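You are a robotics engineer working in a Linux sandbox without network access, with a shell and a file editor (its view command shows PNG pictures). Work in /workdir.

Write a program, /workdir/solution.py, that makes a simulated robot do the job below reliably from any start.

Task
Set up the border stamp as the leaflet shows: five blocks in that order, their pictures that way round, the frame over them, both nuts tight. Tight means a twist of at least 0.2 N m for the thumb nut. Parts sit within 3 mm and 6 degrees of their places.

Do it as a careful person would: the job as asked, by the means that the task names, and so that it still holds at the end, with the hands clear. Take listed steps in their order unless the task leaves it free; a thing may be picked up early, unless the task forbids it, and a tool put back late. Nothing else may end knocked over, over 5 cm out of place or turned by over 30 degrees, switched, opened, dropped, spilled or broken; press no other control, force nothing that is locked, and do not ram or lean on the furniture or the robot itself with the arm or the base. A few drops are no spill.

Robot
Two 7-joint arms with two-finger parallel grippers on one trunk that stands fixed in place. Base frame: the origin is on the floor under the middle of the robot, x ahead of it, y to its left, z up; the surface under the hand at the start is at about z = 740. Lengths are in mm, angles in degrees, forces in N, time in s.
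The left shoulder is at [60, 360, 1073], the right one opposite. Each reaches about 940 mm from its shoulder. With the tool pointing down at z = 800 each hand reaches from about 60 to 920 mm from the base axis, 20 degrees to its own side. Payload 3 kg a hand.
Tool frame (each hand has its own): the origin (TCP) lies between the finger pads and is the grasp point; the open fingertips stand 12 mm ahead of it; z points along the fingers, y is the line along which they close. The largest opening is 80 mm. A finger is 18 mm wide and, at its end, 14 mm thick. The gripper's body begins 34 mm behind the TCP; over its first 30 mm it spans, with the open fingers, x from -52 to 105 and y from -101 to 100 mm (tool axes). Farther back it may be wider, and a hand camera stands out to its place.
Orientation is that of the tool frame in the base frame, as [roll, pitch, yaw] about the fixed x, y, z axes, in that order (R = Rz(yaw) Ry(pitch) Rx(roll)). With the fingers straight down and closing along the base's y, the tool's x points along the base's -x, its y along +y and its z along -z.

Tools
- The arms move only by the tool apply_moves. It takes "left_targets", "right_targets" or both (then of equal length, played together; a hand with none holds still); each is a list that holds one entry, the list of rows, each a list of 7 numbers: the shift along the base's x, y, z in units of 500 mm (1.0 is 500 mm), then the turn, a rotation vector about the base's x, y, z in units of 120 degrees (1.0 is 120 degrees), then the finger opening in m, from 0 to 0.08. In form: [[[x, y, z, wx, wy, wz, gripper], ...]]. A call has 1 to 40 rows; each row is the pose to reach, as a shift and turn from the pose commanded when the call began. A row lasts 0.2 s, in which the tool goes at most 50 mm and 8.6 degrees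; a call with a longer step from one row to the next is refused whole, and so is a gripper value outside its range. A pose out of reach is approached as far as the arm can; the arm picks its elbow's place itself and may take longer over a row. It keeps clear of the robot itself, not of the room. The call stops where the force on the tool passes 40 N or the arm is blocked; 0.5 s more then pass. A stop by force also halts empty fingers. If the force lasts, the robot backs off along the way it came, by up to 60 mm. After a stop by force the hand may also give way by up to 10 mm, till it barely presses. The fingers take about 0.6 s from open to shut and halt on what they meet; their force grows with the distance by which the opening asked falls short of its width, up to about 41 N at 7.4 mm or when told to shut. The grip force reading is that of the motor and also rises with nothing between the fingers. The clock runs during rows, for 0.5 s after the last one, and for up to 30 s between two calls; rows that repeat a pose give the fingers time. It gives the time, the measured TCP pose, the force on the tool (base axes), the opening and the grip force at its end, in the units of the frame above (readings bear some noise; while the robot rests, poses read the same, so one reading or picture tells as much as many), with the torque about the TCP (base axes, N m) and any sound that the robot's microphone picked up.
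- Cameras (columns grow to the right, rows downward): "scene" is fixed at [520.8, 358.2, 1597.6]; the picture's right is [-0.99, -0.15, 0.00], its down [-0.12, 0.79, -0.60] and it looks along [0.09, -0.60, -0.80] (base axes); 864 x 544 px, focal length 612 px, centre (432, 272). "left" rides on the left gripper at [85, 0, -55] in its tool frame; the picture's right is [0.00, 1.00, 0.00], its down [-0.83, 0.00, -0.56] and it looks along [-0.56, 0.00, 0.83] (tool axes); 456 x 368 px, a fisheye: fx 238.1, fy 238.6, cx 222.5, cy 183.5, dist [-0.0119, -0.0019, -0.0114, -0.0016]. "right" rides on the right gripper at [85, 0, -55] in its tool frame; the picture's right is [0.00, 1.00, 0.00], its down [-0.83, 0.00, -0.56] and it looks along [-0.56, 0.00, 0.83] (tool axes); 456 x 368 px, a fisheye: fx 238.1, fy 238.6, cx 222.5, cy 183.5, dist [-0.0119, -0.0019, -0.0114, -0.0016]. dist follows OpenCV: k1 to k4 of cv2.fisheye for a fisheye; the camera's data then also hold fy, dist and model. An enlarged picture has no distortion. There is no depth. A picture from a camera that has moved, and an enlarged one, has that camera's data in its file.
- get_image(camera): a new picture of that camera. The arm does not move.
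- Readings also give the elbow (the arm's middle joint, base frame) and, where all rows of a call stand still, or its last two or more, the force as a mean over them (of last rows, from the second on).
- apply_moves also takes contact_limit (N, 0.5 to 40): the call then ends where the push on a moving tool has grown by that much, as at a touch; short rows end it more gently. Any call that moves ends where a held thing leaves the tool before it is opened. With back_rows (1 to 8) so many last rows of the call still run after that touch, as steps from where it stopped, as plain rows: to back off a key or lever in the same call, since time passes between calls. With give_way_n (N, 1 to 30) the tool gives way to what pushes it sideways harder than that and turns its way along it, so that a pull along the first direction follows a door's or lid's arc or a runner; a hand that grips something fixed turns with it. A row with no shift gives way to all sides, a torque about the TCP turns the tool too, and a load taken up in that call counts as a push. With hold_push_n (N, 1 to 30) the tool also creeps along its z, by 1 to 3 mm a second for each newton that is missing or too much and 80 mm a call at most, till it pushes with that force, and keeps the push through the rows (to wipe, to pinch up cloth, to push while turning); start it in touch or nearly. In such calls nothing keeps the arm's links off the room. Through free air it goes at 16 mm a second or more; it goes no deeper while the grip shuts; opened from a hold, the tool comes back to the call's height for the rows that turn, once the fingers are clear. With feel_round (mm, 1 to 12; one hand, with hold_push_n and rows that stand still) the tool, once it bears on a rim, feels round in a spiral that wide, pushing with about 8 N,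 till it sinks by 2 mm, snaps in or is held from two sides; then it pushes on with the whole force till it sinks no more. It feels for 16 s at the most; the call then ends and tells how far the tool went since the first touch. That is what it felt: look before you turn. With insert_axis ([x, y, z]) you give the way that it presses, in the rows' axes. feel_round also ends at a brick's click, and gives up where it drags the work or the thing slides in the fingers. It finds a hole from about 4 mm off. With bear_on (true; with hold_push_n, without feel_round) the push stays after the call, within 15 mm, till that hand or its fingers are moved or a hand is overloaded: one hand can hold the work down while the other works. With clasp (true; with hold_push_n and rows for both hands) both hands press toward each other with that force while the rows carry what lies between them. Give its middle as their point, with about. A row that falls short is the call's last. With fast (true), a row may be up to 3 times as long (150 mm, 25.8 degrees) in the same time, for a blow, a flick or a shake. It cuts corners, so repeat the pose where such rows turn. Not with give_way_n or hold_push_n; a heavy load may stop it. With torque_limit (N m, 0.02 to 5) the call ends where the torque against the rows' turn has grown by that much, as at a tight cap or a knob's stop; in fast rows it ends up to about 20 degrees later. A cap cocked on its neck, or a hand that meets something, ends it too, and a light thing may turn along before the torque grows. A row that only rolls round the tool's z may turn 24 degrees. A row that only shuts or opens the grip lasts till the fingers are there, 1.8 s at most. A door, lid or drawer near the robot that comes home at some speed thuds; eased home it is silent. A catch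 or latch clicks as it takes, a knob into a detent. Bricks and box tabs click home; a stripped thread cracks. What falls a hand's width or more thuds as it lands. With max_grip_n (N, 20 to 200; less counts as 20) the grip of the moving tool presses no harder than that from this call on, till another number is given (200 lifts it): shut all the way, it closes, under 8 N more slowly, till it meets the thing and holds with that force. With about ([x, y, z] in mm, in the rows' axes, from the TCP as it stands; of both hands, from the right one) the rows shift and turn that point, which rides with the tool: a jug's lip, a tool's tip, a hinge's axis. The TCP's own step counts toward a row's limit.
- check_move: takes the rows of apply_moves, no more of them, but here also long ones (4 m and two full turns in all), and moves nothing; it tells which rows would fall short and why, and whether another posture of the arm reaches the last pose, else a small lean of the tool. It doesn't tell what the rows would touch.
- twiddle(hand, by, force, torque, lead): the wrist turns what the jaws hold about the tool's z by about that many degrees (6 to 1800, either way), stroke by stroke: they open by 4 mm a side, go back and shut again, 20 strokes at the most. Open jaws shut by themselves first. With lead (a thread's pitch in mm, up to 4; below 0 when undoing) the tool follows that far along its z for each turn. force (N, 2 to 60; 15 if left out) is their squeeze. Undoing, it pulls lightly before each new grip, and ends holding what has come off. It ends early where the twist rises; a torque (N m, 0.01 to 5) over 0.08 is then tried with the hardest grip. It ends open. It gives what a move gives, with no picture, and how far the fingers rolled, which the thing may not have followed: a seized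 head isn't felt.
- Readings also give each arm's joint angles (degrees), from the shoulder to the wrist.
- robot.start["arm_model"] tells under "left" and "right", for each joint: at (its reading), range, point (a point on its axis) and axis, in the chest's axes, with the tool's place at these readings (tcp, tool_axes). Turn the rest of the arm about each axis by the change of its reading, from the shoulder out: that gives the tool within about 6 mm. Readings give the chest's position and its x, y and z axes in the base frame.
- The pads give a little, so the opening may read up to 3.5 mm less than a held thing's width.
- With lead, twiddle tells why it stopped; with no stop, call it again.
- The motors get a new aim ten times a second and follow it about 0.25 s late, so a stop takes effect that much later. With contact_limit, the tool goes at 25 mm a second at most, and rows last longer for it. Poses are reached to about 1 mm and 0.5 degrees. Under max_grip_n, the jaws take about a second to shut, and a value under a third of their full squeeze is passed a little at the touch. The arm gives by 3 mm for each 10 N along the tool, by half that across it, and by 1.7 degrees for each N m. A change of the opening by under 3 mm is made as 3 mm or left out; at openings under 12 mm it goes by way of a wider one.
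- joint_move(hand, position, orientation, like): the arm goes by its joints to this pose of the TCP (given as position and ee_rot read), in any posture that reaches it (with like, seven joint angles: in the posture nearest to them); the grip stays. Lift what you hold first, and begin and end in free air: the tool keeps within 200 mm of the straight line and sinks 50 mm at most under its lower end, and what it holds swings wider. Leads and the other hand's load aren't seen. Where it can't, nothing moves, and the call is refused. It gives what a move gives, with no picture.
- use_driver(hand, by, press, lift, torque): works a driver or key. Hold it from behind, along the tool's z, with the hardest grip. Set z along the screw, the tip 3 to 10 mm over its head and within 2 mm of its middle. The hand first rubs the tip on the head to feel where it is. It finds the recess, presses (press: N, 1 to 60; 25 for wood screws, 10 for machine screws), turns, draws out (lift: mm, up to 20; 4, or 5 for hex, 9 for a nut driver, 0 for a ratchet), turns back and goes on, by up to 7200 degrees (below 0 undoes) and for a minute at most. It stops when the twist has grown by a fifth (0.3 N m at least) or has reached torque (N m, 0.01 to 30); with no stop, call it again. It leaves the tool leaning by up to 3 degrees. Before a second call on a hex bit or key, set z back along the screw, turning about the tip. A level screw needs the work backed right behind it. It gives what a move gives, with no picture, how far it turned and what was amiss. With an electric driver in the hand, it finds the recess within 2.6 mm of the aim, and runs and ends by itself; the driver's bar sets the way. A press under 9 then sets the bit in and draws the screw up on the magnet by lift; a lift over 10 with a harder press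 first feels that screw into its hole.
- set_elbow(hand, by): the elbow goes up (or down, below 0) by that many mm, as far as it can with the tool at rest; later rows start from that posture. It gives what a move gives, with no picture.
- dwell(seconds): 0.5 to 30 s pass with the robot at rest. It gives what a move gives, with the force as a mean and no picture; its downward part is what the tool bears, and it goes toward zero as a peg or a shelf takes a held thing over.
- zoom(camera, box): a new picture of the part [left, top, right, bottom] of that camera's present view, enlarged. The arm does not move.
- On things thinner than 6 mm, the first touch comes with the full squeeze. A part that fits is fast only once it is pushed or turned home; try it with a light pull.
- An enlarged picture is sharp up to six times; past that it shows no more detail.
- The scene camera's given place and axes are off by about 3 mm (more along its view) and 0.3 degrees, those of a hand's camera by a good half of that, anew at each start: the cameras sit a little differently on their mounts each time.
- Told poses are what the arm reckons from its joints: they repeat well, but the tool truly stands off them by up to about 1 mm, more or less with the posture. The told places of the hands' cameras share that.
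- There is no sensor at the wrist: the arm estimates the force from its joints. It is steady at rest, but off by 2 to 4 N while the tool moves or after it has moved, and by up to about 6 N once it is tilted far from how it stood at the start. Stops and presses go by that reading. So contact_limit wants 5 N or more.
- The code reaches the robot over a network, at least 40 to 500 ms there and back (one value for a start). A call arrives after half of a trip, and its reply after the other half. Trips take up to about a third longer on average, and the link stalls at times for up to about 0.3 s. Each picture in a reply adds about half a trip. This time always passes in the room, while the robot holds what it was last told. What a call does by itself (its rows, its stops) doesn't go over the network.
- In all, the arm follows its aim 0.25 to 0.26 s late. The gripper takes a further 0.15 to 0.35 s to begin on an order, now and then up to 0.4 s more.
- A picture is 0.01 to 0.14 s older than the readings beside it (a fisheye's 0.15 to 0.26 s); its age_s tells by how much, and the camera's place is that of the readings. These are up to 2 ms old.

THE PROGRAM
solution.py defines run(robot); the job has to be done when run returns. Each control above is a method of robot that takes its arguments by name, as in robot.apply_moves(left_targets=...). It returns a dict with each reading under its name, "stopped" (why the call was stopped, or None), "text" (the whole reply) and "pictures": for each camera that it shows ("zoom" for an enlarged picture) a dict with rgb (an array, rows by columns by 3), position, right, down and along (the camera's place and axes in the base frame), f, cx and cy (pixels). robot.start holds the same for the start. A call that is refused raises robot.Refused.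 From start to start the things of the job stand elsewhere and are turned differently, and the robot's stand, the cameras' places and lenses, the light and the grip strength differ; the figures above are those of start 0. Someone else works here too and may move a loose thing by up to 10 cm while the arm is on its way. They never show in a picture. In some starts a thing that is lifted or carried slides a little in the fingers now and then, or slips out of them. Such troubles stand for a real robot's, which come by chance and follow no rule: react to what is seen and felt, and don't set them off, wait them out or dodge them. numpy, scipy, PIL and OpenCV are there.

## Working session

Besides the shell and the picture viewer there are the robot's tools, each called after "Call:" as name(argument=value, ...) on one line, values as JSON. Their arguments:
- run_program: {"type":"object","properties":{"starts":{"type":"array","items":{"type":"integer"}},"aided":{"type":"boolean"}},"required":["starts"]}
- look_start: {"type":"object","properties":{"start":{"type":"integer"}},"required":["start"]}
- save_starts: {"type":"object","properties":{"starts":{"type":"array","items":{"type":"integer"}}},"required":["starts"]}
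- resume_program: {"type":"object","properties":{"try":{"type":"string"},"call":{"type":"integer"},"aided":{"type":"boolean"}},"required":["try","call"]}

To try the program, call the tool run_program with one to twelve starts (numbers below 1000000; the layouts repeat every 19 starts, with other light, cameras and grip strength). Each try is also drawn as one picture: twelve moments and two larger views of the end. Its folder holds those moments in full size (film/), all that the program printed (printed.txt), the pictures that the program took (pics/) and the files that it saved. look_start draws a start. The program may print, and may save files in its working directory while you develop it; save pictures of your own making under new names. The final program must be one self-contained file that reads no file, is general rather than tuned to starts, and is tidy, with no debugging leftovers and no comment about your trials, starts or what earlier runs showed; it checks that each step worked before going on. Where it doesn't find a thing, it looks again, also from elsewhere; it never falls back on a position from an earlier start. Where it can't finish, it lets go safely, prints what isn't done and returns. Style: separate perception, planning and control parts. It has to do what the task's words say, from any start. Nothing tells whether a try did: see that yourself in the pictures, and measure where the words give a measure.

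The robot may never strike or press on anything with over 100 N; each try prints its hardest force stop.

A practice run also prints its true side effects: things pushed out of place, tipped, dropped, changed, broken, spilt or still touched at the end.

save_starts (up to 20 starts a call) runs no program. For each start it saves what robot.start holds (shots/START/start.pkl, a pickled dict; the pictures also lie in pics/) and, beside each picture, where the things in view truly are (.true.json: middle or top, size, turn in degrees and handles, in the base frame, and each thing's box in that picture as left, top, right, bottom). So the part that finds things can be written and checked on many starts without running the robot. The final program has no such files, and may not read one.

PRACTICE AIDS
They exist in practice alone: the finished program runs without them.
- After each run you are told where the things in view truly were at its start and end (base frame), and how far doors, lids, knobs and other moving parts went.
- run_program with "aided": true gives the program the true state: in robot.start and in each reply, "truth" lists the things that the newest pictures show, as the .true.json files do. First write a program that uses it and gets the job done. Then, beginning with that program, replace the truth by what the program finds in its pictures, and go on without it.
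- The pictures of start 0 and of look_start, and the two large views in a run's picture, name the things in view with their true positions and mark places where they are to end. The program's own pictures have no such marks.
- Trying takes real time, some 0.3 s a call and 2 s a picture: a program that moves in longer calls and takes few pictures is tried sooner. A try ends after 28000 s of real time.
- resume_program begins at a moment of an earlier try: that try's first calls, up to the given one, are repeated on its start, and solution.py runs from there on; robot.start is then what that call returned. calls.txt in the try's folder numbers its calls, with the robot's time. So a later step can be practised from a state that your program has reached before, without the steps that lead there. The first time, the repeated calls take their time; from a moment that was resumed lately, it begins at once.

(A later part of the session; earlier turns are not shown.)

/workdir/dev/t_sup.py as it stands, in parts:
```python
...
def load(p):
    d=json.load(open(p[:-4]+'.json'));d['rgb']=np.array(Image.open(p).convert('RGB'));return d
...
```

```bash
cd /workdir && sed -n 340,665p src/p3_vision.py
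```

```text
    return (rectangle_edges(0, FRAME_SIZE, top, eye, "bright", corner=5)
            + rectangle_edges(0, FRAME_WINDOW, top, eye, "bright", hole=True)
            + [circle_edges((x, 0, top), FRAME_HOLE_RADIUS, eye, "bright", 24, hole=True) for x in STUD_XS])


def nut_ring_outline(eye):
    face = (NUT_HEIGHT if eye[2] > NUT_HEIGHT / 2 else 0.0) * Z
    return [circle_edges(face, NUT_RING[1], eye, "bright", 60),
            circle_edges(face, NUT_RING[0], eye, "bright", 40, hole=True)]


def nut_outline(eye):
    """The brass ring, the fluted rim round it and what shows of the other rim."""
    angles, pitch = np.linspace(0, 360, 120, endpoint=False), 360 / NUT_FLUTES
    off_flute = wrap(angles * NUT_FLUTES) / NUT_FLUTES / (0.277 * pitch)
    radii = NUT_RADIUS - NUT_FLUTE_DEPTH * np.maximum(1 - off_flute ** 2, 0)
    rim = radii[:, None] * np.c_[np.cos(np.radians(angles)), np.sin(np.radians(angles)), 0 * angles]
    tangents = np.roll(rim, -1, axis=0) - np.roll(rim, 1, axis=0)
    edges = nut_ring_outline(eye)
    for height, outward in ((0.0, -1), (NUT_HEIGHT, 1)):
        points = rim + height * Z
        seen = ((eye[2] - height) * outward > 0) | ((unit(rim) * unit(eye - points)).sum(1) > 0.25)
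        normals = sight_normals(points, tangents, unit(rim) + 0.01 * outward * Z, eye)
        edges.append(Edges(points, normals, None).only(seen))
    return edges


def leaflet_outline(eye):
    half = LEAFLET_SIZE[0] / 2
    edges = [line_edges((5 - half, 0, 0), (half - 5, 0, 0), -Y, eye, "pale", 6)]
    return edges + [line_edges((side * half, 4, 0), (side * half, 110, 0), side * X, eye, "pale", 3)
                    for side in (-1, 1)]


def find_edges(view, edges, reach):
    """How far along its normal each edge point is seen (NaN where it is not seen)."""
    step = 0.7 * view.pixel_size(edges.points.mean(0))
    count = int(max(reach / step, 3)) + 4
    offsets = np.arange(-count, count + 1) * step
    lines = edges.points[:, None] + offsets[:, None] * edges.normals[:, None]
    contrast = np.linalg.norm(np.gradient(view.sample(view.rgb, lines), axis=1), axis=2)[:, 3:-3]
    fall = np.ones_like(contrast)
    if edges.cue:
        cue = view.sample(view.cue(edges.cue), lines)
        fall = np.clip(cue[:, :-6] - cue[:, 6:], 0, 1)
    offsets = offsets[3:-3]
    best = (contrast * fall * np.exp(-0.7 * (offsets / offsets[-1]) ** 2))[:, 1:-1].argmax(1) + 1
    rows = np.arange(len(best))
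    before, peak, after = (contrast[rows, best + k] for k in (-1, 0, 1))
    fine = np.clip((after - before) / np.maximum(2 * (2 * peak - before - after), 1e-6), -1, 1)
    return np.where((fall[rows, best] > 0.3) & (peak > 1.0), offsets[best] + fine * step, np.nan)


def fit_outline(views, outline, pose, reaches, place_spread=20.0, tilt_spread=20.0, spin_spread=None):
    """Refines a pose until the outline lies on the edges in the pictures.

    The spreads tell how far the fit may stray from the given pose where the edges say little:
    by a shift, by a tilt and by a spin about the vertical, which is like the tilt if not given.
    """
    first, support = pose, 0.0
    lever = np.radians(1.0)
    spreads = [place_spread] * 3 + [tilt_spread] * 2 + [spin_spread or tilt_spread]
    stiffness = np.diag(np.array(spreads, float) ** -2)
    for reach in reaches:
        slopes, gaps, pixels = [], [], []
        for view in views:
            for edges in outline(carry(invert(pose), view.eye)):
                edges = edges.at(pose)
                edges = edges.only(view.shows(edges.points))
                if len(edges.points):
                    gaps.append(find_edges(view, edges, reach))
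                    slopes.append(np.c_[edges.normals, lever * np.cross(edges.points - pose[:3, 3], edges.normals)])
                    pixels.append(np.full(len(edges.points), view.pixel_size(edges.points.mean(0))))
        if not gaps:
            return Fit(pose, 0.0)
        slopes, gaps, pixels = (np.concatenate(parts) for parts in (slopes, gaps, pixels))
        found, gaps = np.isfinite(gaps), np.nan_to_num(gaps)
        strayed = np.r_[pose[:3, 3] - first[:3, 3], rotation_vector(pose[:3, :3] @ first[:3, :3].T)]
        change = np.zeros(6)
        for scale in (1.0, 0.5, 0.25, 0.15, 0.15):
            misfit = (gaps - slopes @ change) / np.maximum(scale * reach, 0.6 * pixels)
            weights = found / (1 + misfit ** 2) / (2 * pixels + 0.2 * reach) ** 2
            change = np.linalg.solve((slopes.T * weights) @ slopes + stiffness,
                                     (slopes.T * weights) @ gaps - stiffness @ strayed)
        support = float(np.mean(found & (np.abs(gaps - slopes @ change) < 0.25 + pixels)))
        pose = shift(*change[:3]) @ turned_in_place(pose, turn(unit(change[3:]), np.linalg.norm(change[3:])))
    return Fit(pose, support if found.sum() >= 25 else 0.0)


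def fit_in_fingers(view, outline, tool, expected, pitches, turn_spread):
    """Fits a part that is held between the pads, where it may have slid and pitched."""
    def fit_from(pose, reaches):
        return fit_outline([view], outline, pose, reaches, 3.0, turn_spread)

    def merit(fit):
        distance, angle = pose_gap(fit.pose, expected)
        return fit.support - 0.003 * distance - 0.006 * angle

    fit = fit_from(expected, (3, 2, 1, 0.5, 0.5))
    if fit.support > 0.92:
        return fit
    across = unit(np.cross(Y, carry(invert(tool), view.eye)))
    starts = [tool @ shift(*offset * across) @ turn(Y, pitch) @ invert(tool) @ expected
              for offset in range(-12, 13, 4) for pitch in pitches]
    slid = max((fit_from(start, (3, 2, 1, 0.5)) for start in starts), key=merit)
    slid = fit_from(slid.pose, (1, 0.5, 0.5))
    return slid if merit(slid) > merit(fit) + 0.02 else fit


def locate_frame(views):
    """The frame's pose, on its rests, on the table or on the holder; None if it is not seen."""
    for height in TABLE_Z + np.array([22.0, 7.0, 57.0]):
        guess = spot_frame(views, height)
        if guess is not None:
            fit = fit_outline(views, frame_outline, guess, (9, 6, 4, 3, 2, 1, 0.5, 0.5))
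            if fit.support > 0.75:
                return fit
    return None


def camera_offset(views, fits, known=None):
    """Where the camera truly sits, in its own axes, and the holder's place; None if the views disagree.

    A camera that is off its told place sees the holder shifted, and the shift turns with it.
    """
    slopes = [np.c_[np.eye(3), -view.axes] / 0.5 for view in views]
    values = [fit.pose[:3, 3] / 0.5 for fit in fits]
    spreads = np.array([100.0, 100.0, 0.2, 3.0, 3.0, 3.0] if known is None else [0.3] * 3 + [3.0] * 3)
    expected = np.r_[fits[0].pose[:2, 3] if known is None else known[:2], HOLDER_Z, 0.0, 0.0, 0.0]
    solution = np.linalg.lstsq(np.vstack(slopes + [np.diag(1 / spreads)]),
                               np.concatenate(values + [expected / spreads]), rcond=None)[0]
    misfit = np.abs(np.vstack(slopes) @ solution - np.concatenate(values)).max() * 0.5
    return (solution[3:], solution[:3]) if misfit < 2.0 else None


def spread_directions(count):
    heights = 1 - 2 * (np.arange(count) + 0.5) / count
    angles = np.arange(count) * np.pi * (3 - np.sqrt(5))
    return np.c_[np.sqrt(1 - heights ** 2)[:, None] * np.c_[np.cos(angles), np.sin(angles)], heights]


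BLOCK_TURNS = np.array([(swing(Z, axis) @ turn(Z, spin))[:3, :3]
                        for axis in spread_directions(260) for spin in range(0, 180, 12)])


def block_blob(view, colour, near):
    """The patch of this colour that best fits a block near a place, or None."""
    size = view.pixel_size(near)
    mask = ndimage.binary_opening(view.cue(colour) > 0, iterations=max(1, int(0.6 / size)))
    patches = blobs(ndimage.binary_closing(mask, iterations=max(1, int(1.0 / size))), 200 / size ** 2)
    return min(patches, key=lambda patch: np.linalg.norm(middle_of(patch) - view.project(near)), default=None)


def block_guesses(view, blob, near, count):
    """Poses whose convex silhouette is most like the patch's, all well apart."""
    border = cv2.convexHull(np.argwhere(blob)[:, ::-1].astype(np.float32))[:, 0]
    frame = swing(Z, view.rays(middle_of(blob)))[:3, :3]
    rays, distance = view.rays(border) @ frame, np.linalg.norm(near - view.eye)
    angles = np.linspace(0, 2 * np.pi, 32, endpoint=False)
    sides = np.c_[np.cos(angles), np.sin(angles)]
    seen = (distance * rays[:, :2] / rays[:, 2:] @ sides.T).max(0) - BLOCK_ROUNDING
    core = Boxes(BLOCK.poses, BLOCK.halves - BLOCK_ROUNDING).corners().reshape(-1, 3) - BLOCK_MIDDLE
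    corners = core @ BLOCK_TURNS.swapaxes(1, 2) @ frame
    widths = (corners[..., :2] / (1 + corners[..., 2:] / distance) @ sides.T).max(1)
    shifts = (seen - widths) @ sides / 16
    scales = np.clip(seen.mean() / widths.mean(1), 0.9, 1.12)
    misfit = np.abs(seen - shifts @ sides.T - scales[:, None] * widths).mean(1)
    guesses = []
    while len(guesses) < count:
        k = misfit.argmin()
        middle = view.eye + frame @ np.r_[shifts[k], distance] / scales[k]
        guesses.append(pose_of(BLOCK_TURNS[k], middle - BLOCK_TURNS[k] @ BLOCK_MIDDLE))
        alike = (BLOCK_TURNS[:, :, 2] @ BLOCK_TURNS[k, :, 2] > 0.93) & (
            np.abs(BLOCK_TURNS[:, :, 0] @ BLOCK_TURNS[k, :, 0]) > 0.9)
        misfit[alike] = np.inf
    return guesses


def block_mismatch(view, colour, pose):
    """The area in mm2 over which a picture disagrees with the block at this pose."""
    middle = carry(pose, BLOCK_MIDDLE)
    steps = np.arange(-30, 30, 0.6)
    grid = plane_grid(pose_of(swing(Z, middle - view.eye)[:3, :3], middle), steps, steps)
    points = grid.reshape(-1, 3)
    coloured = view.sample(view.cue(colour), grid).ravel() > 0
    wrong = Boxes(BLOCK.poses, BLOCK.halves - 0.2).at(pose).hide(view.eye, points, -np.inf) != coloured
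    if carry(invert(pose), view.eye)[2] > BLOCK_TOP:
        relief, core = (Boxes.spanning((-half, half, -half, half, BLOCK_TOP, BLOCK_TOP + 1.4)).at(pose)
                        .hide(view.eye, points, -np.inf) for half in (8.5, 2.0))
        wrong = np.where(core, coloured, wrong & ~relief)
    return float((wrong & view.shows(points)).sum() * 0.36)


def locate_block(views, colour, near):
    """The block's pose in any attitude, up to a half turn about its axis; None if it is not seen."""
    best, least = None, np.inf
    for view in views:
        blob = block_blob(view, colour, near)
        for guess in block_guesses(view, blob, near, 8) if blob is not None else ():
            fit = fit_outline(views, block_outline(colour), guess, (4, 3, 2, 1, 0.5))
            cost = np.mean([block_mismatch(seen, colour, fit.pose) for seen in views])
            cost += 100 * (1 - fit.support)
            if cost < least:
                best, least = fit, cost
    return best if least < 130 and best.support > 0.6 else None


def brass_rings(view, near):
    """Ellipses of bright rings round dark holes that have the size of a nut's, nearest first."""
    width = 2 * NUT_RING[1] / view.pixel_size(near)
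    rings = []
    for level in np.geomspace(30, 235, 14):
        mask = (view.rgb[..., 0] > level).astype(np.uint8)
        contours, links = cv2.findContours(mask, cv2.RETR_CCOMP, cv2.CHAIN_APPROX_NONE)
        for hole, (*_, parent) in zip(contours, links[0] if contours else ()):
            if parent < 0 or len(hole) < 12:
                continue
            outer, inner = cv2.fitEllipse(contours[parent]), cv2.fitEllipse(hole)
            filled = cv2.contourArea(contours[parent]) / max(np.pi / 4 * np.prod(outer[1]), 1e-6)
            if (0.7 < outer[1][1] / width < 1.5 and 0.55 < inner[1][1] / outer[1][1] < 0.85
                    and np.hypot(*np.subtract(outer[0], inner[0])) < 0.08 * width and abs(filled - 1) < 0.04):
                rings.append((np.array(outer[0]), (np.array(outer[1]) + inner[1]) / 2, outer[2]))
    return sorted(rings, key=lambda ring: np.linalg.norm(ring[0] - view.project(near)))


def nut_guesses(view, ring):
    """The two poses of a nut whose ring would look like this ellipse."""
    centre, (narrow, wide), angle = ring
    along = wide / 2 * np.array([-np.sin(np.radians(angle)), np.cos(np.radians(angle))])
    ray, ends = view.rays(centre), view.rays([centre - along, centre + along])
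    face = view.eye + ray * sum(NUT_RING) / np.linalg.norm(ends[1] - ends[0])
    lean = np.degrees(np.arccos(narrow / wide))
    return [shift(*face) @ turn(unit(ends[1] - ends[0]), side * lean) @ swing(Z, -ray) @ shift(z=-NUT_HEIGHT)
            for side in (-1, 1)]


def refine_nut(views, pose, place_spread=20.0, tilt_spread=20.0):
    """Fits the ring first, and then the whole outline at each turn of the flutes."""
    spreads = place_spread, tilt_spread, 20.0
    pose = fit_outline(views, nut_ring_outline, pose, (3, 2, 1, 0.5), *spreads).pose
    return max((fit_outline(views, nut_outline, pose @ turn(Z, spin), (1.5, 1, 0.7, 0.5, 0.4), *spreads)
                for spin in np.arange(4) * 90 / NUT_FLUTES), key=lambda fit: fit.support)


def locate_nut(views, near):
    """The nut's pose, with its z upward; None if it is not seen."""
    fits = [refine_nut(views, guess) for view in views
            for ring in brass_rings(view, near)[:1] for guess in nut_guesses(view, ring)]
    best = max(fits, key=lambda fit: fit.support, default=None)
    if best is None or best.support < 0.55:
        return None
    return best if best.pose[2, 2] > 0 else Fit(best.pose @ shift(z=NUT_HEIGHT) @ turn(X, 180), best.support)


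# ======================================================================================
# Perception: the leaflet and the blocks' pictures
# ======================================================================================

MOTIF_STEPS = np.linspace(-0.5, 0.5, 48) * BLOCK_WIDTH
MOTIF_INNER = (slice(4, -4),) * 2


def face_colour(patch):
    """The colour of a block's face round its picture."""
    rim = np.maximum(*np.abs(np.meshgrid(MOTIF_STEPS, MOTIF_STEPS)))
    return np.median(patch[(rim > 7.0) & (rim < 8.8)], axis=0)


def motif_of(patch):
    """From 0 on a face's colour to 1 on its dark picture."""
    face = face_colour(patch)
    tint = face - face.mean()
    return np.clip(1 - patch @ tint / max(face @ tint, 1e-6), 0, 1).astype(np.float32)


def colour_name(rgb):
    def distance(name):
        hue, saturation, _ = COLOURS[name]
        return np.hypot(*(chroma(rgb) - saturation * np.array([np.cos(np.radians(hue)), np.sin(np.radians(hue))])))
    return min(COLOURS, key=distance)


def read_row(view, leaflet):
    """The top view's five (colour, picture) from left to right; None if it can't be read."""
    step = 0.25
    xs, ys = (np.arange(-reach, reach, step) + middle for reach, middle in zip((75, 45), LEAFLET_TOP_VIEW))
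    grid = plane_grid(leaflet, xs, ys)
    sheet = view.sample(view.rgb, grid)
    sheet /= np.median(sheet[view.covers(grid)], axis=0)
    ink = ((sheet.min(2) < 0.42) | (np.ptp(sheet, axis=2) > 0.2)) & view.covers(grid)
    for blob in blobs(ndimage.binary_opening(ndimage.binary_closing(ink, iterations=2), iterations=4), 500 / step ** 2):
        (column, row), sides, angle = cv2.minAreaRect(np.argwhere(blob)[:, ::-1].astype(np.float32))
        if not (5.2 < max(sides) / min(sides) < 6.5 and blob.sum() > 0.88 * np.prod(sides)):
            continue
        scale = max(sides) * step / (FRAME_WINDOW[0] + 0.8)
        window = leaflet @ shift(xs[0] + column * step, ys[0] + row * step) @ turn(Z, wrap(4 * angle) / 4)
        grey = view.sample(view.rgb, plane_grid(window, scale * POCKET_XS, scale * np.array([-16, 16])))
        faces = [view.sample(view.rgb, plane_grid(window, scale * (x + MOTIF_STEPS), scale * MOTIF_STEPS))
                 * grey.mean() / grey.mean((0, 1)) for x in POCKET_XS]
        row = [(colour_name(face_colour(face)), motif_of(face)) for face in faces]
        if len(dict(row)) == len(row):
            return row
    return None


def likeness(motif, seen):
    return float(cv2.matchTemplate(motif * np.pad(np.ones((42, 42), np.float32), 3), seen[MOTIF_INNER],
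                                   cv2.TM_CCOEFF_NORMED).max())


def lopsidedness(motif):
    """How much a half turn changes a picture."""
    return likeness(motif, motif) - likeness(motif[::-1, ::-1], motif)


def way_round(view, pose, motif):
    """Above zero if the block's picture lies as the motif does, below zero if it is reversed."""
    eye = carry(invert(pose), view.eye) - BLOCK_TOP * Z
    grid = plane_grid(pose @ shift(z=BLOCK_TOP + BLOCK_RELIEF), MOTIF_STEPS, MOTIF_STEPS)
    if unit(eye)[2] < 0.4 or not view.shows(grid[8:-7:8, 8:-7:8].reshape(-1, 3)).all():
        return 0.0
    seen = motif_of(view.sample(view.rgb, grid))
    wall = BLOCK_RELIEF * eye[1::-1] / eye[2] * len(MOTIF_STEPS) / BLOCK_WIDTH
    upright, reverse = (likeness(np.max([ndimage.shift(picture, wall * part, order=1) for part in (0, 0.5, 1)], axis=0),
                                 seen) for picture in (motif, motif[::-1, ::-1]))
    return upright - reverse
```

```bash
cd /workdir && for s in 4 5 13 14 18 17 16 10; do echo "== $s"; grep -E "twiddle|proof" runs/021_start$s/out.txt | grep -v "stopped:" | cut -c1-330; done
```

```text
== 4
[386 p98 t797]  twiddle False [ 647.9 -299.   815.8   -0.    -0.9 -130.7] ['fingers rolled: 1120.0', 'strokes: 7']
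[402 p101 t895]  twiddle False [ 647.3 -299.8  813.2   -0.1    0.1 -130.8] ['fingers rolled: 1120.0', 'strokes: 7']
[418 p104 t993]  twiddle False [ 646.3 -298.4  815.6    0.5   -0.4 -130.4] ['fingers rolled: 940.0', 'strokes: 7']
[434 p107 t1100]  twiddle False [ 645.5 -300.   815.     0.1    0.  -129.6] ['fingers rolled: 1120.0', 'strokes: 8']
[505 p122 t1328]  twiddle False [ 645.8 -102.2  819.3    0.6    0.2 -111.1] ['fingers rolled: 1100.0', 'strokes: 7']
[519 p125 t1419]  twiddle False [ 647.2 -100.8  815.4    0.2    0.7 -110.9] ['fingers rolled: 1100.0', 'strokes: 7']
[533 p128 t1504]  twiddle False [ 648.3 -101.8  814.3    0.3   -0.1 -109.6] ['fingers rolled: 920.0', 'strokes: 6']
[547 p131 t1594]  twiddle False [ 649.9 -102.4  816.9    0.5   -0.2 -110.8] ['fingers rolled: 920.0', 'strokes: 6']
[579 p138 t1704]  proof True [ 647.  -307.4  815.     0.1   -0.2   89.4] [-0.12, 0.16, -0.25]
[594 p141 t1732]  proof True [ 651.1 -105.6  814.2    0.3   -0.2   89.3] [-0.59, 0.14, 0.13]
== 5
[283 p78 t453]  twiddle False [648.8 -49.  818.4   0.1  -0.6 -99.8] ['fingers rolled: 1090.0', 'strokes: 7']
[298 p81 t541]  twiddle False [ 647.5  -49.9  814.9    0.1    0.2 -100.1] ['fingers rolled: 1090.0', 'strokes: 7']
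[354 p93 t725]  twiddle False [ 649.3 -249.   817.8    0.2   -0.4 -120. ] ['fingers rolled: 1110.0', 'strokes: 7']
[369 p96 t813]  twiddle False [ 648.3 -250.7  814.2    0.2   -0.1 -120.3] ['fingers rolled: 1110.0', 'strokes: 7']
[399 p102 t913]  proof True [648.2 -50.  813.2   0.   -0.2  70.4] [-0.32, -0.07, -0.08]
[414 p105 t938]  proof True [ 647.6 -250.7  814.7    0.2   -0.2   67.3] [0.0, -0.06, 0.15]
== 13
[361 p94 t586]  twiddle False [697.7 -48.4 816.5  -0.2   0.5 -90.3] ['fingers rolled: 1080.0', 'strokes: 7']
[375 p97 t670]  twiddle False [698.4 -49.2 814.3  -0.6   0.2 -90.3] ['fingers rolled: 1080.0', 'strokes: 7']
[433 p111 t830]  twiddle False [ 698.3 -248.8  816.4   -0.1    0.1 -120.5] ['fingers rolled: 1110.0', 'strokes: 7']
[447 p114 t916]  twiddle False [ 697.7 -249.5  812.9    0.3   -0.5 -120.5] ['fingers rolled: 1110.0', 'strokes: 7']
[476 p120 t988]  proof True [698.3 -48.7 813.4   0.    0.3  87.2] [-0.06, 0.13, -0.01]
[491 p123 t1010]  proof True [ 698.7 -248.9  813.9    0.     0.    88.9] [0.03, 0.12, -0.03]
== 14
[354 p92 t698]  twiddle False [ 648.  -249.7  816.4    0.4   -0.  -121.1] ['fingers rolled: 1110.0', 'strokes: 7']
[369 p95 t793]  twiddle False [ 647.8 -249.8  814.3   -0.2   -0.5 -120.9] ['fingers rolled: 1110.0', 'strokes: 7']
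[423 p107 t1016]  twiddle False [ 648.2  -50.1  817.8    0.1   -0.  -100.1] ['fingers rolled: 1090.0', 'strokes: 7']
[437 p110 t1105]  twiddle False [ 648.6  -49.6  812.     0.6    0.4 -100.2] ['fingers rolled: 1090.0', 'strokes: 7']
[467 p116 t1214]  proof True [ 650.1 -249.7  813.2    0.1   -0.    85.2] [0.35, 0.1, 0.0]
[482 p119 t1241]  proof True [652.  -50.2 813.8   0.1  -0.3  88.2] [0.35, 0.0, 0.0]
== 18
[398 p105 t722]  twiddle False [698.9 -48.5 816.6   0.3   0.3 -90.9] ['fingers rolled: 1080.0', 'strokes: 7']
[412 p108 t807]  twiddle False [700.  -49.5 816.    0.4  -1.  -89.8] ['fingers rolled: 1080.0', 'strokes: 7']
[426 p111 t888]  twiddle False [700.8 -49.5 813.4   0.5  -0.1 -89.1] ['fingers rolled: 900.0', 'strokes: 6']
[495 p126 t1096]  twiddle False [ 701.8 -250.6  816.2    0.7    0.  -120.3] ['fingers rolled: 1110.0', 'strokes: 7']
[509 p129 t1182]  twiddle False [ 701.5 -250.1  815.4   -0.     0.4 -120.3] ['fingers rolled: 1110.0', 'strokes: 7']
[538 p135 t1274]  proof False [702.  -51.7 812.9  -0.    0.1  50.6] [0.1, -0.27, 0.12]
[567 p141 t1352]  proof True [702.3 -52.4 814.5   0.    0.3  63.3] [0.1, -0.24, 0.08]
[582 p144 t1379]  proof True [ 699.7 -252.   814.     0.     0.1   67.7] [0.17, -0.05, 0.02]
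== 17
[360 p96 t630]  twiddle False [698.3 -48.4 817.   -0.2  -0.6 -90.6] ['fingers rolled: 1080.0', 'strokes: 7']
[374 p99 t717]  twiddle False [698.7 -49.  814.4  -0.3   0.6 -90.4] ['fingers rolled: 1080.0', 'strokes: 7']
[443 p114 t914]  twiddle False [ 695.3 -249.3  817.7    0.3   -0.1 -119.9] ['fingers rolled: 1110.0', 'strokes: 7']
[457 p117 t1003]  twiddle False [ 694.1 -250.   814.6    0.1    0.3 -119.9] ['fingers rolled: 1110.0', 'strokes: 7']
[472 p120 t1097]  twiddle False [ 692.3 -251.   814.8   -0.     0.4 -118.2] ['fingers rolled: 930.0', 'strokes: 6']
[487 p123 t1187]  twiddle False [ 690.  -249.3  813.9    0.4   -0.1 -118.4] ['fingers rolled: 751.0', 'strokes: 7']
== 16
[337 p88 t612]  twiddle False [ 698.8  -99.   817.5   -0.     0.4 -100.3] ['fingers rolled: 1090.0', 'strokes: 7']
[351 p91 t696]  twiddle False [698.8 -98.7 815.3   0.1  -0.2 -99.7] ['fingers rolled: 1090.0', 'strokes: 7']
[366 p94 t788]  twiddle False [700.4 -99.8 812.8   0.1   0.2 -55.8] ['fingers rolled: 867.0', 'strokes: 7']
== 10
[451 p114 t753]  twiddle False [ 697.8  -49.4  817.3   -0.1   -0.2 -100.5] ['fingers rolled: 1090.0', 'strokes: 7']
[466 p117 t843]  twiddle False [ 697.4  -49.6  814.9   -0.1   -0.8 -100.8] ['fingers rolled: 1090.0', 'strokes: 7']
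```

```bash
cd /workdir && for s in 4 5 13 14 18 17 16 10; do echo "== $s"; grep -E "twiddle|proof" runs/021_start$s/out.txt | grep -v "   stopped:" | sed -e "s/'fingers rolled: //; s/'strokes: /s/" | cut -c1-260; done
```

```text
== 4
[386 p98 t797]  twiddle False [ 647.9 -299.   815.8   -0.    -0.9 -130.7] [1120.0', s7']
[402 p101 t895]  twiddle False [ 647.3 -299.8  813.2   -0.1    0.1 -130.8] [1120.0', s7']
[418 p104 t993]  twiddle False [ 646.3 -298.4  815.6    0.5   -0.4 -130.4] [940.0', s7']
[434 p107 t1100]  twiddle False [ 645.5 -300.   815.     0.1    0.  -129.6] [1120.0', s8']
[450 p110 t1170]  twiddle True [ 644.  -301.7  813.2   -0.3    0.    43.8] [275.0', s5', 'stopped: the twist at the wrist rose to the torque asked for']
[505 p122 t1328]  twiddle False [ 645.8 -102.2  819.3    0.6    0.2 -111.1] [1100.0', s7']
[519 p125 t1419]  twiddle False [ 647.2 -100.8  815.4    0.2    0.7 -110.9] [1100.0', s7']
[533 p128 t1504]  twiddle False [ 648.3 -101.8  814.3    0.3   -0.1 -109.6] [920.0', s6']
[547 p131 t1594]  twiddle False [ 649.9 -102.4  816.9    0.5   -0.2 -110.8] [920.0', s6']
[561 p134 t1674]  twiddle True [ 650.2 -104.5  814.8    0.     0.6   -2.5] [627.0', s6', 'stopped: the twist at the wrist rose to the torque asked for']
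[579 p138 t1704]  proof True [ 647.  -307.4  815.     0.1   -0.2   89.4] [-0.12, 0.16, -0.25]
[594 p141 t1732]  proof True [ 651.1 -105.6  814.2    0.3   -0.2   89.3] [-0.59, 0.14, 0.13]
== 5
[283 p78 t453]  twiddle False [648.8 -49.  818.4   0.1  -0.6 -99.8] [1090.0', s7']
[298 p81 t541]  twiddle False [ 647.5  -49.9  814.9    0.1    0.2 -100.1] [1090.0', s7']
[313 p84 t607]  twiddle True [649.1 -48.9 813.6  -0.3   0.3  45.6] [405.0', s5', 'stopped: the twist at the wrist rose to the torque asked for']
[354 p93 t725]  twiddle False [ 649.3 -249.   817.8    0.2   -0.4 -120. ] [1110.0', s7']
[369 p96 t813]  twiddle False [ 648.3 -250.7  814.2    0.2   -0.1 -120.3] [1110.0', s7']
[383 p99 t886]  twiddle True [ 648.8 -250.8  814.6   -0.2    0.1   12.2] [617.0', s6', 'stopped: the twist at the wrist rose to the torque asked for']
[399 p102 t913]  proof True [648.2 -50.  813.2   0.   -0.2  70.4] [-0.32, -0.07, -0.08]
[414 p105 t938]  proof True [ 647.6 -250.7  814.7    0.2   -0.2   67.3] [0.0, -0.06, 0.15]
== 13
[361 p94 t586]  twiddle False [697.7 -48.4 816.5  -0.2   0.5 -90.3] [1080.0', s7']
[375 p97 t670]  twiddle False [698.4 -49.2 814.3  -0.6   0.2 -90.3] [1080.0', s7']
[389 p100 t707]  twiddle True [699.  -48.4 813.5   0.1  -0.   65.5] [76.0', s2', 'stopped: the twist at the wrist rose to the torque asked for']
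[433 p111 t830]  twiddle False [ 698.3 -248.8  816.4   -0.1    0.1 -120.5] [1110.0', s7']
[447 p114 t916]  twiddle False [ 697.7 -249.5  812.9    0.3   -0.5 -120.5] [1110.0', s7']
[461 p117 t965]  twiddle True [ 697.9 -249.8  813.6   -0.2   -0.2   40.1] [225.0', s4', 'stopped: the twist at the wrist rose to the torque asked for']
[476 p120 t988]  proof True [698.3 -48.7 813.4   0.    0.3  87.2] [-0.06, 0.13, -0.01]
[491 p123 t1010]  proof True [ 698.7 -248.9  813.9    0.     0.    88.9] [0.03, 0.12, -0.03]
== 14
[354 p92 t698]  twiddle False [ 648.  -249.7  816.4    0.4   -0.  -121.1] [1110.0', s7']
[369 p95 t793]  twiddle False [ 647.8 -249.8  814.3   -0.2   -0.5 -120.9] [1110.0', s7']
[383 p98 t884]  twiddle True [ 646.2 -249.8  813.5   -0.1    0.1   57. ] [754.0', s7', 'stopped: the twist at the wrist rose to the torque asked for']
[423 p107 t1016]  twiddle False [ 648.2  -50.1  817.8    0.1   -0.  -100.1] [1090.0', s7']
[437 p110 t1105]  twiddle False [ 648.6  -49.6  812.     0.6    0.4 -100.2] [1090.0', s7']
[452 p113 t1186]  twiddle True [650.3 -50.6 812.2  -0.2  -0.1  56.9] [451.0', s6', 'stopped: the twist at the wrist rose to the torque asked for']
[467 p116 t1214]  proof True [ 650.1 -249.7  813.2    0.1   -0.    85.2] [0.35, 0.1, 0.0]
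[482 p119 t1241]  proof True [652.  -50.2 813.8   0.1  -0.3  88.2] [0.35, 0.0, 0.0]
== 18
[398 p105 t722]  twiddle False [698.9 -48.5 816.6   0.3   0.3 -90.9] [1080.0', s7']
[412 p108 t807]  twiddle False [700.  -49.5 816.    0.4  -1.  -89.8] [1080.0', s7']
[426 p111 t888]  twiddle False [700.8 -49.5 813.4   0.5  -0.1 -89.1] [900.0', s6']
[441 p114 t958]  twiddle True [702.4 -50.2 815.1   0.1  -0.1  -4.2] [415.0', s5', 'stopped: the twist at the wrist rose to the torque asked for']
[495 p126 t1096]  twiddle False [ 701.8 -250.6  816.2    0.7    0.  -120.3] [1110.0', s7']
[509 p129 t1182]  twiddle False [ 701.5 -250.1  815.4   -0.     0.4 -120.3] [1110.0', s7']
[523 p132 t1246]  twiddle True [ 699.8 -251.9  814.5    0.1    0.1  -32. ] [471.0', s5', 'stopped: the twist at the wrist rose to the torque asked for']
[538 p135 t1274]  proof False [702.  -51.7 812.9  -0.    0.1  50.6] [0.1, -0.27, 0.12]
[552 p138 t1325]  twiddle True [702.  -51.1 814.4   0.3   0.1 -56.6] [326.0', s4', 'stopped: the twist at the wrist rose to the torque asked for']
[567 p141 t1352]  proof True [702.3 -52.4 814.5   0.    0.3  63.3] [0.1, -0.24, 0.08]
[582 p144 t1379]  proof True [ 699.7 -252.   814.     0.     0.1   67.7] [0.17, -0.05, 0.02]
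== 17
[360 p96 t630]  twiddle False [698.3 -48.4 817.   -0.2  -0.6 -90.6] [1080.0', s7']
[374 p99 t717]  twiddle False [698.7 -49.  814.4  -0.3   0.6 -90.4] [1080.0', s7']
[388 p102 t754]  twiddle True [698.8 -49.8 813.    0.1   0.1  99.6] [47.0', s2', 'stopped: the twist at the wrist rose to the torque asked for']
[443 p114 t914]  twiddle False [ 695.3 -249.3  817.7    0.3   -0.1 -119.9] [1110.0', s7']
[457 p117 t1003]  twiddle False [ 694.1 -250.   814.6    0.1    0.3 -119.9] [1110.0', s7']
[472 p120 t1097]  twiddle False [ 692.3 -251.   814.8   -0.     0.4 -118.2] [930.0', s6']
[487 p123 t1187]  twiddle False [ 690.  -249.3  813.9    0.4   -0.1 -118.4] [751.0', s7']
== 16
[337 p88 t612]  twiddle False [ 698.8  -99.   817.5   -0.     0.4 -100.3] [1090.0', s7']
[351 p91 t696]  twiddle False [698.8 -98.7 815.3   0.1  -0.2 -99.7] [1090.0', s7']
[366 p94 t788]  twiddle False [700.4 -99.8 812.8   0.1   0.2 -55.8] [867.0', s7']
[381 p97 t854]  twiddle False [ 700.8 -101.   814.2    0.4   -0.6   81.2] [190.0', s2', 'stopped: the grip shut on nothing']
== 10
[451 p114 t753]  twiddle False [ 697.8  -49.4  817.3   -0.1   -0.2 -100.5] [1090.0', s7']
[466 p117 t843]  twiddle False [ 697.4  -49.6  814.9   -0.1   -0.8 -100.8] [1090.0', s7']
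[481 p120 t924]  twiddle False [697.3 -50.7 814.2   0.4  -0.1  79.2] [550.0', s4', 'stopped: the grip shut on nothing']
```

```bash
cd /workdir && sed -n '345,386p' runs/021_start16/calls.txt | cut -c1-220; grep -n -A14 "^\[351" runs/021_start16/out.txt | cut -c1-200; ls dev
```

```text
345 625.2 s zoom
346 627.0 s apply_moves
347 628.3 s apply_moves
348 629.6 s apply_moves
349 630.9 s apply_moves
350 633.0 s apply_moves
351 695.5 s twiddle
352 696.8 s apply_moves
353 698.9 s apply_moves
354 700.9 s apply_moves
355 701.1 s zoom
356 706.0 s apply_moves
357 709.9 s apply_moves
358 710.1 s zoom
359 714.2 s apply_moves
360 714.4 s zoom
361 716.2 s apply_moves
362 717.4 s apply_moves
363 718.7 s apply_moves
364 720.0 s apply_moves
365 722.1 s apply_moves
366 788.3 s twiddle
367 789.6 s apply_moves
368 791.7 s apply_moves
369 793.0 s apply_moves
370 793.2 s zoom
371 798.3 s apply_moves
372 802.4 s apply_moves
373 802.5 s zoom
374 806.9 s apply_moves
375 807.0 s zoom
376 808.9 s apply_moves
377 810.3 s apply_moves
378 811.5 s apply_moves
379 812.8 s apply_moves
380 814.9 s apply_moves
381 853.7 s twiddle
382 855.5 s apply_moves
383 857.6 s apply_moves
384 859.0 s apply_moves
385 859.2 s zoom
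386 863.0 s apply_moves
125:[351 p91 t696]  twiddle False [698.8 -98.7 815.3   0.1  -0.2 -99.7] ['fingers rolled: 1090.0', 'strokes: 7']
126-[355 p92 t701]  see left nut 1 r0.92 [698. -99. 804.] err[-1.3 -0.5 -1.2] yaw-60 tilt0/0 
127-[358 p93 t710]  see left nut 2 r0.94 [698. -99. 804.] err[-1.4 -0.4 -1.1] yaw-30 tilt0/0 
128-[360 p94 t714]  see left nut 1 r0.97 [698. -99. 805.] err[-0.7 -0.1 -0.4] yaw-30 tilt0/0 
129-[366 p94 t788]  twiddle False [700.4 -99.8 812.8   0.1   0.2 -55.8] ['fingers rolled: 867.0', 'strokes: 7']
130-[370 p95 t793]  see left nut 1 r0.94 [ 700. -101.  804.] err[-0.  -1.  -1.1] yaw-60 tilt0/0 
131-[373 p96 t802]  see left nut 2 r0.91 [ 700. -100.  805.] err[-0.4 -0.2 -0.1] yaw-60 tilt0/0 
132-[375 p97 t807]  see left nut 1 r0.92 [ 700. -100.  805.] err[ 0.3 -0.3  0. ] yaw-60 tilt0/0 
133-[381 p97 t854]    stopped: twiddle the grip shut on nothing 
134-[381 p97 t854]  twiddle False [ 700.8 -101.   814.2    0.4   -0.6   81.2] ['fingers rolled: 190.0', 'strokes: 2', 'stopped: the grip shut on nothing']
135-[385 p98 t859]  see left nut 1 r0.00 l- NOT at [ 701. -101.  805.]
136-[387 p99 t863]  see left nut 1 r0.40 l- NOT at [ 701. -101.  805.]
137-[391 p101 t868]  see left nut 1 l0.96 [ 824. -298.  754.] err[-0.4 -0.1 -0.2] yaw-90 tilt0/0 
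138-[393 p102 t873]  see left nut 2 r0.97 [ 824. -298.  754.] err[-0.3 -0.3  0. ] yaw-90 tilt0/0 
139-[393 p102 t873] MISHAP the left nut cannot be made out on its stud
base.py
collect.py
ed.py
env.py
exp1.py
exp2.py
exp3.py
exp4.py
fitgeo.py
held_set.py
kin_test.py
layouts.py
offs.pkl
pic.py
rect.py
scn.py
t_close.py
t_coarse.py
t_hand0.py
t_leaf.py
t_leaf2.py
t_nutshape.py
t_plan.py
t_scn.py
t_sup.py
trace.py
util.py
```

```bash
cd /workdir && cat dev/exp3.py | head -60; cat build.py; ls runs/021_start16/film; python3 - <<'E'
import pickle
for s in (16,10):
    m=pickle.load(open(f'runs/021_start{s}/meta.pkl','rb'))
    seen=[]
    for e in m:
        for t in e['truth'] or []:
            if 'holder' in t['name'] or 'board' in t['name'] or 'mat' in t['name']:
                k=(t['name'],tuple(t['centre']),t['yaw'],t['tilt'])
                if k not in seen: seen.append(k); print(s,e['n'],k)
E
```

```text
def run(robot):
    sys.stdout=open('out.txt','w',buffering=1)
    now=robot.start;robot=Spy(robot);robot.start=pickle.load(open('/workdir/shots/0/start.pkl','rb'))
    R=Hand(robot,'right');R._note(now);R.camera_offset=np.array([-0.52,-0.62,-1.6]);R.opening=40
    def tr(): R.zoom(R.pose[:3,3]+[0,0,-8],90);print([(t['centre'],t['yaw'],t['tilt']) for t in robot.truth['thumb nut'][:1]+robot.truth['stamp holder']+robot.truth['stamp kit board']])
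    for lim in (0.25,0.35,0.5,0.7):
        g=shift(647.5,-49.3,815)@turn(Z,90)@DOWN;R.opening=36;R.glide(g);R.settle(g);st(R,'open')
        R.set_opening(0);R.follow([R.pose]*3);st(R,'shut');p=R.pose
        R.follow([p@turn(Z,a) for a in np.arange(1,21)*1.5],torque_limit=lim);st(R,f'lim {lim}')
        r=robot.dwell(seconds=1);R._note(r);st(R,'dwell');print([l for l in r['text'].split('\n') if 'right_m' in l or 'sound' in l]);tr()
        R.set_opening(36);st(R,'open');tr()
import sys,glob
extra=sys.argv[1:]
parts=sorted(glob.glob('src/p*.py'))
open('solution.py','w').write(''.join(open(p).read() for p in parts+extra))
00_0s.png
01_37s.png
02_69s.png
03_114s.png
04_166s.png
05_207s.png
06_289s.png
07_361s.png
08_498s.png
09_901s.png
10_999s.png
11_1145s.png
16 3 ('stamp holder', (698.0, -199.0, 779.0), -90.0, 0)
16 3 ('stamp kit board', (698.0, -199.0, 763.0), -90.0, 0)
16 370 ('stamp holder', (700.0, -200.0, 779.0), -90.0, 0)
16 370 ('stamp kit board', (700.0, -200.0, 763.0), -90.0, 0)
16 385 ('stamp holder', (755.0, -183.0, 779.0), -94.0, 0)
16 385 ('stamp kit board', (755.0, -183.0, 763.0), -94.0, 0)
10 3 ('stamp holder', (698.0, -149.0, 779.0), -90.0, 0)
10 3 ('stamp kit board', (698.0, -149.0, 763.0), -90.0, 0)
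10 485 ('stamp holder', (735.0, -136.0, 779.0), -93.0, 0)
10 485 ('stamp kit board', (735.0, -137.0, 763.0), -93.0, 0)
```

```bash
cd /workdir && ls runs/017*/film; ls runs/016*/film; cat runs/017*/out.txt | cut -c1-200 | head -50; grep -n "def st" -A8 dev/*.py | head -20
```

```text
00_207s.png
01_219s.png
02_232s.png
03_265s.png
04_327s.png
05_408s.png
06_429s.png
07_462s.png
08_525s.png
09_620s.png
10_653s.png
11_669s.png
00_207s.png
01_219s.png
02_232s.png
03_245s.png
04_265s.png
05_327s.png
06_408s.png
07_429s.png
08_462s.png
09_525s.png
10_588s.png
11_612s.png
[4] open [647.4 -48.8 815.2  -0.4  -0.1  90.4] w 35.9 F [ 0.   1.2 -0.2] M [ 0.   -0.17 -0.11] t 615.9
[6] shut [647.  -48.9 815.3  -0.4  -0.   90.4] w 25.3 F [0.6 2.1 0.8] M [-0.17 -0.11  0.02] t 618.6
   [7 apply_moves] stopped: stopped in row 2 (right hand): the torque grew by the amount asked; the commanded pose is now the measured one
[7] lim 0.25 [647.  -48.9 815.3  -0.4   0.   89.5] w 25.3 F [-0.9  0.8  0.7] M [-0.13 -0.12 -0.27] t 619.5
[8] dwell [647.1 -48.9 815.3  -0.4   0.   89.6] w 25.3 F [0.  1.9 0. ] M [-0.16 -0.16 -0.07] t 621.1
['right_mean force: [-0.89, 1.34, 0.44]', 'right_moment: [-0.16, -0.16, -0.07]']
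[([647.0, -50.0, 805.0], -105.0, 0), ([648.0, -150.0, 779.0], -90.0, 0), ([648.0, -149.0, 763.0], -90.0, 0)]
[10] open [647.1 -48.9 815.4  -0.4   0.   89.8] w 36.3 F [ 0.   1.2 -0.1] M [-0.06 -0.13 -0.08] t 622.8
[([647.0, -50.0, 805.0], -105.0, 0), ([648.0, -150.0, 779.0], -90.0, 0), ([648.0, -149.0, 763.0], -90.0, 0)]
[15] open [647.4 -49.7 814.7  -0.2  -0.3  90.1] w 36.3 F [-0.9  1.2 -0.7] M [-0.15 -0.07  0.  ] t 627.5
[17] shut [647.3 -49.7 814.6  -0.2  -0.3  90.1] w 25.3 F [-1.3  1.1 -0.9] M [ 0.04 -0.09 -0.06] t 630.2
   [18 apply_moves] stopped: stopped in row 7 (right hand): the torque grew by the amount asked; the commanded pose is now the measured one
[18] lim 0.35 [647.8  -49.4  814.7   -0.33  -0.16  81.8 ] w 25.3 F [-0.3  1.8 -0.3] M [-0.32 -0.06 -0.08] t 632.7
[19] dwell [647.7  -49.4  814.6   -0.33  -0.16  81.9 ] w 25.3 F [-1.4  0.7  0.4] M [-0.06  0.01 -0.18] t 634.2
['right_mean force: [-0.63, 1.37, 0.08]', 'right_moment: [-0.06, 0.01, -0.18]']
[([648.0, -50.0, 805.0], -112.0, 0), ([648.0, -150.0, 779.0], -90.0, 0), ([648.0, -149.0, 763.0], -90.0, 0)]
[21] open [647.7  -49.4  814.6   -0.33  -0.16  81.9 ] w 36.3 F [-0.3  1.4 -0.2] M [-0.21 -0.05 -0.08] t 635.7
[([648.0, -50.0, 805.0], -112.0, 0), ([648.0, -150.0, 779.0], -90.0, 0), ([648.0, -149.0, 763.0], -90.0, 0)]
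[26] open [647.9 -49.3 815.4   0.2  -0.1  90. ] w 36.3 F [-0.3  1.   0.2] M [-0.14 -0.04  0.01] t 640.6
[28] shut [647.9 -49.3 815.4   0.2  -0.1  90. ] w 25.8 F [-0.9  0.8  0.6] M [-0.04 -0.03 -0.05] t 643.4
   [29 apply_moves] stopped: stopped in row 12 (right hand): the torque grew by the amount asked; the commanded pose is now the measured one
[29] lim 0.5 [647.8  -48.9  815.4    0.1   -0.03  74.9 ] w 25.3 F [-0.7  0.6  0.3] M [-0.03  0.13 -0.26] t 647.9
[30] dwell [647.9  -48.9  815.4    0.1   -0.03  75.  ] w 25.3 F [-0.1  1.1  0.1] M [-0.16  0.14 -0.06] t 649.4
['right_mean force: [-0.59, 0.69, 0.27]', 'right_moment: [-0.16, 0.14, -0.06]']
[([648.0, -50.0, 805.0], -118.0, 0), ([648.0, -150.0, 779.0], -90.0, 0), ([648.0, -149.0, 763.0], -90.0, 0)]
[32] open [647.9  -48.9  815.4    0.1   -0.03  75.  ] w 36.3 F [0.2 0.6 0.2] M [-0.08  0.12 -0.03] t 651.1
[([648.0, -50.0, 805.0], -118.0, 0), ([648.0, -150.0, 779.0], -90.0, 0), ([648.0, -149.0, 763.0], -90.0, 0)]
[37] open [647.9 -48.4 815.2   0.1  -0.1  90.2] w 36.3 F [ 0.2  0.8 -0.5] M [ 0.04  0.12 -0.2 ] t 656.2
[39] shut [648.  -48.4 815.2   0.1  -0.1  90.2] w 26.0 F [ 0.4  1.1 -0.5] M [ 0.14  0.12 -0.18] t 658.8
   [40 apply_moves] stopped: stopped in row 19 (right hand): the torque grew by the amount asked; the commanded pose is now the measured one
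[40] lim 0.7 [648.1  -48.2  815.2   -0.18   0.08  65.6 ] w 25.5 F [-0.3  1.1 -0.1] M [ 0.05  0.1  -0.2 ] t 665.4
[41] dwell [648.1  -48.2  815.2   -0.27   0.12  65.7 ] w 25.5 F [-0.4  1.  -0.2] M [-0.09  0.07 -0.16] t 666.9
['right_mean force: [-0.27, 1.13, -0.16]', 'right_moment: [-0.09, 0.07, -0.16]']
[([648.0, -50.0, 805.0], -125.0, 0), ([648.0, -150.0, 779.0], -90.0, 0), ([648.0, -149.0, 763.0], -90.0, 0)]
[43] open [648.1  -48.3  815.2   -0.27   0.12  66.2 ] w 35.4 F [ 0.   1.  -0.2] M [-0.04  0.05 -0.12] t 668.6
[([648.0, -50.0, 805.0], -125.0, 0), ([648.0, -150.0, 779.0], -90.0, 0), ([648.0, -149.0, 763.0], -90.0, 0)]
dev/exp4.py:5:    def stretch(T):
dev/exp4.py-6-        b=carry(T,(0,0,-arm.wrist_behind))-arm.shoulder;al=b@T[:3,2]
dev/exp4.py-7-        return np.hypot(al,np.sqrt(b@b-al**2)-arm.wrist_beside)
dev/exp4.py-8-    h.follow(rows_between([stance_of(h.pose),stance_of(shift(600,400,950)@DOWN)]))
dev/exp4.py-9-    for lean,yaw in ((25,0),(40,170)):
dev/exp4.py-10-        R=turn(Y,-lean)@turn(Z,yaw)@DOWN
dev/exp4.py-11-        T0=shift(700,400,840)@R
dev/exp4.py-12-        s0,s1=stance_of(h.pose),stance_of(T0)
dev/exp4.py-13-        h.follow(rows_between([s0,s1]));h.settle(T0)
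```

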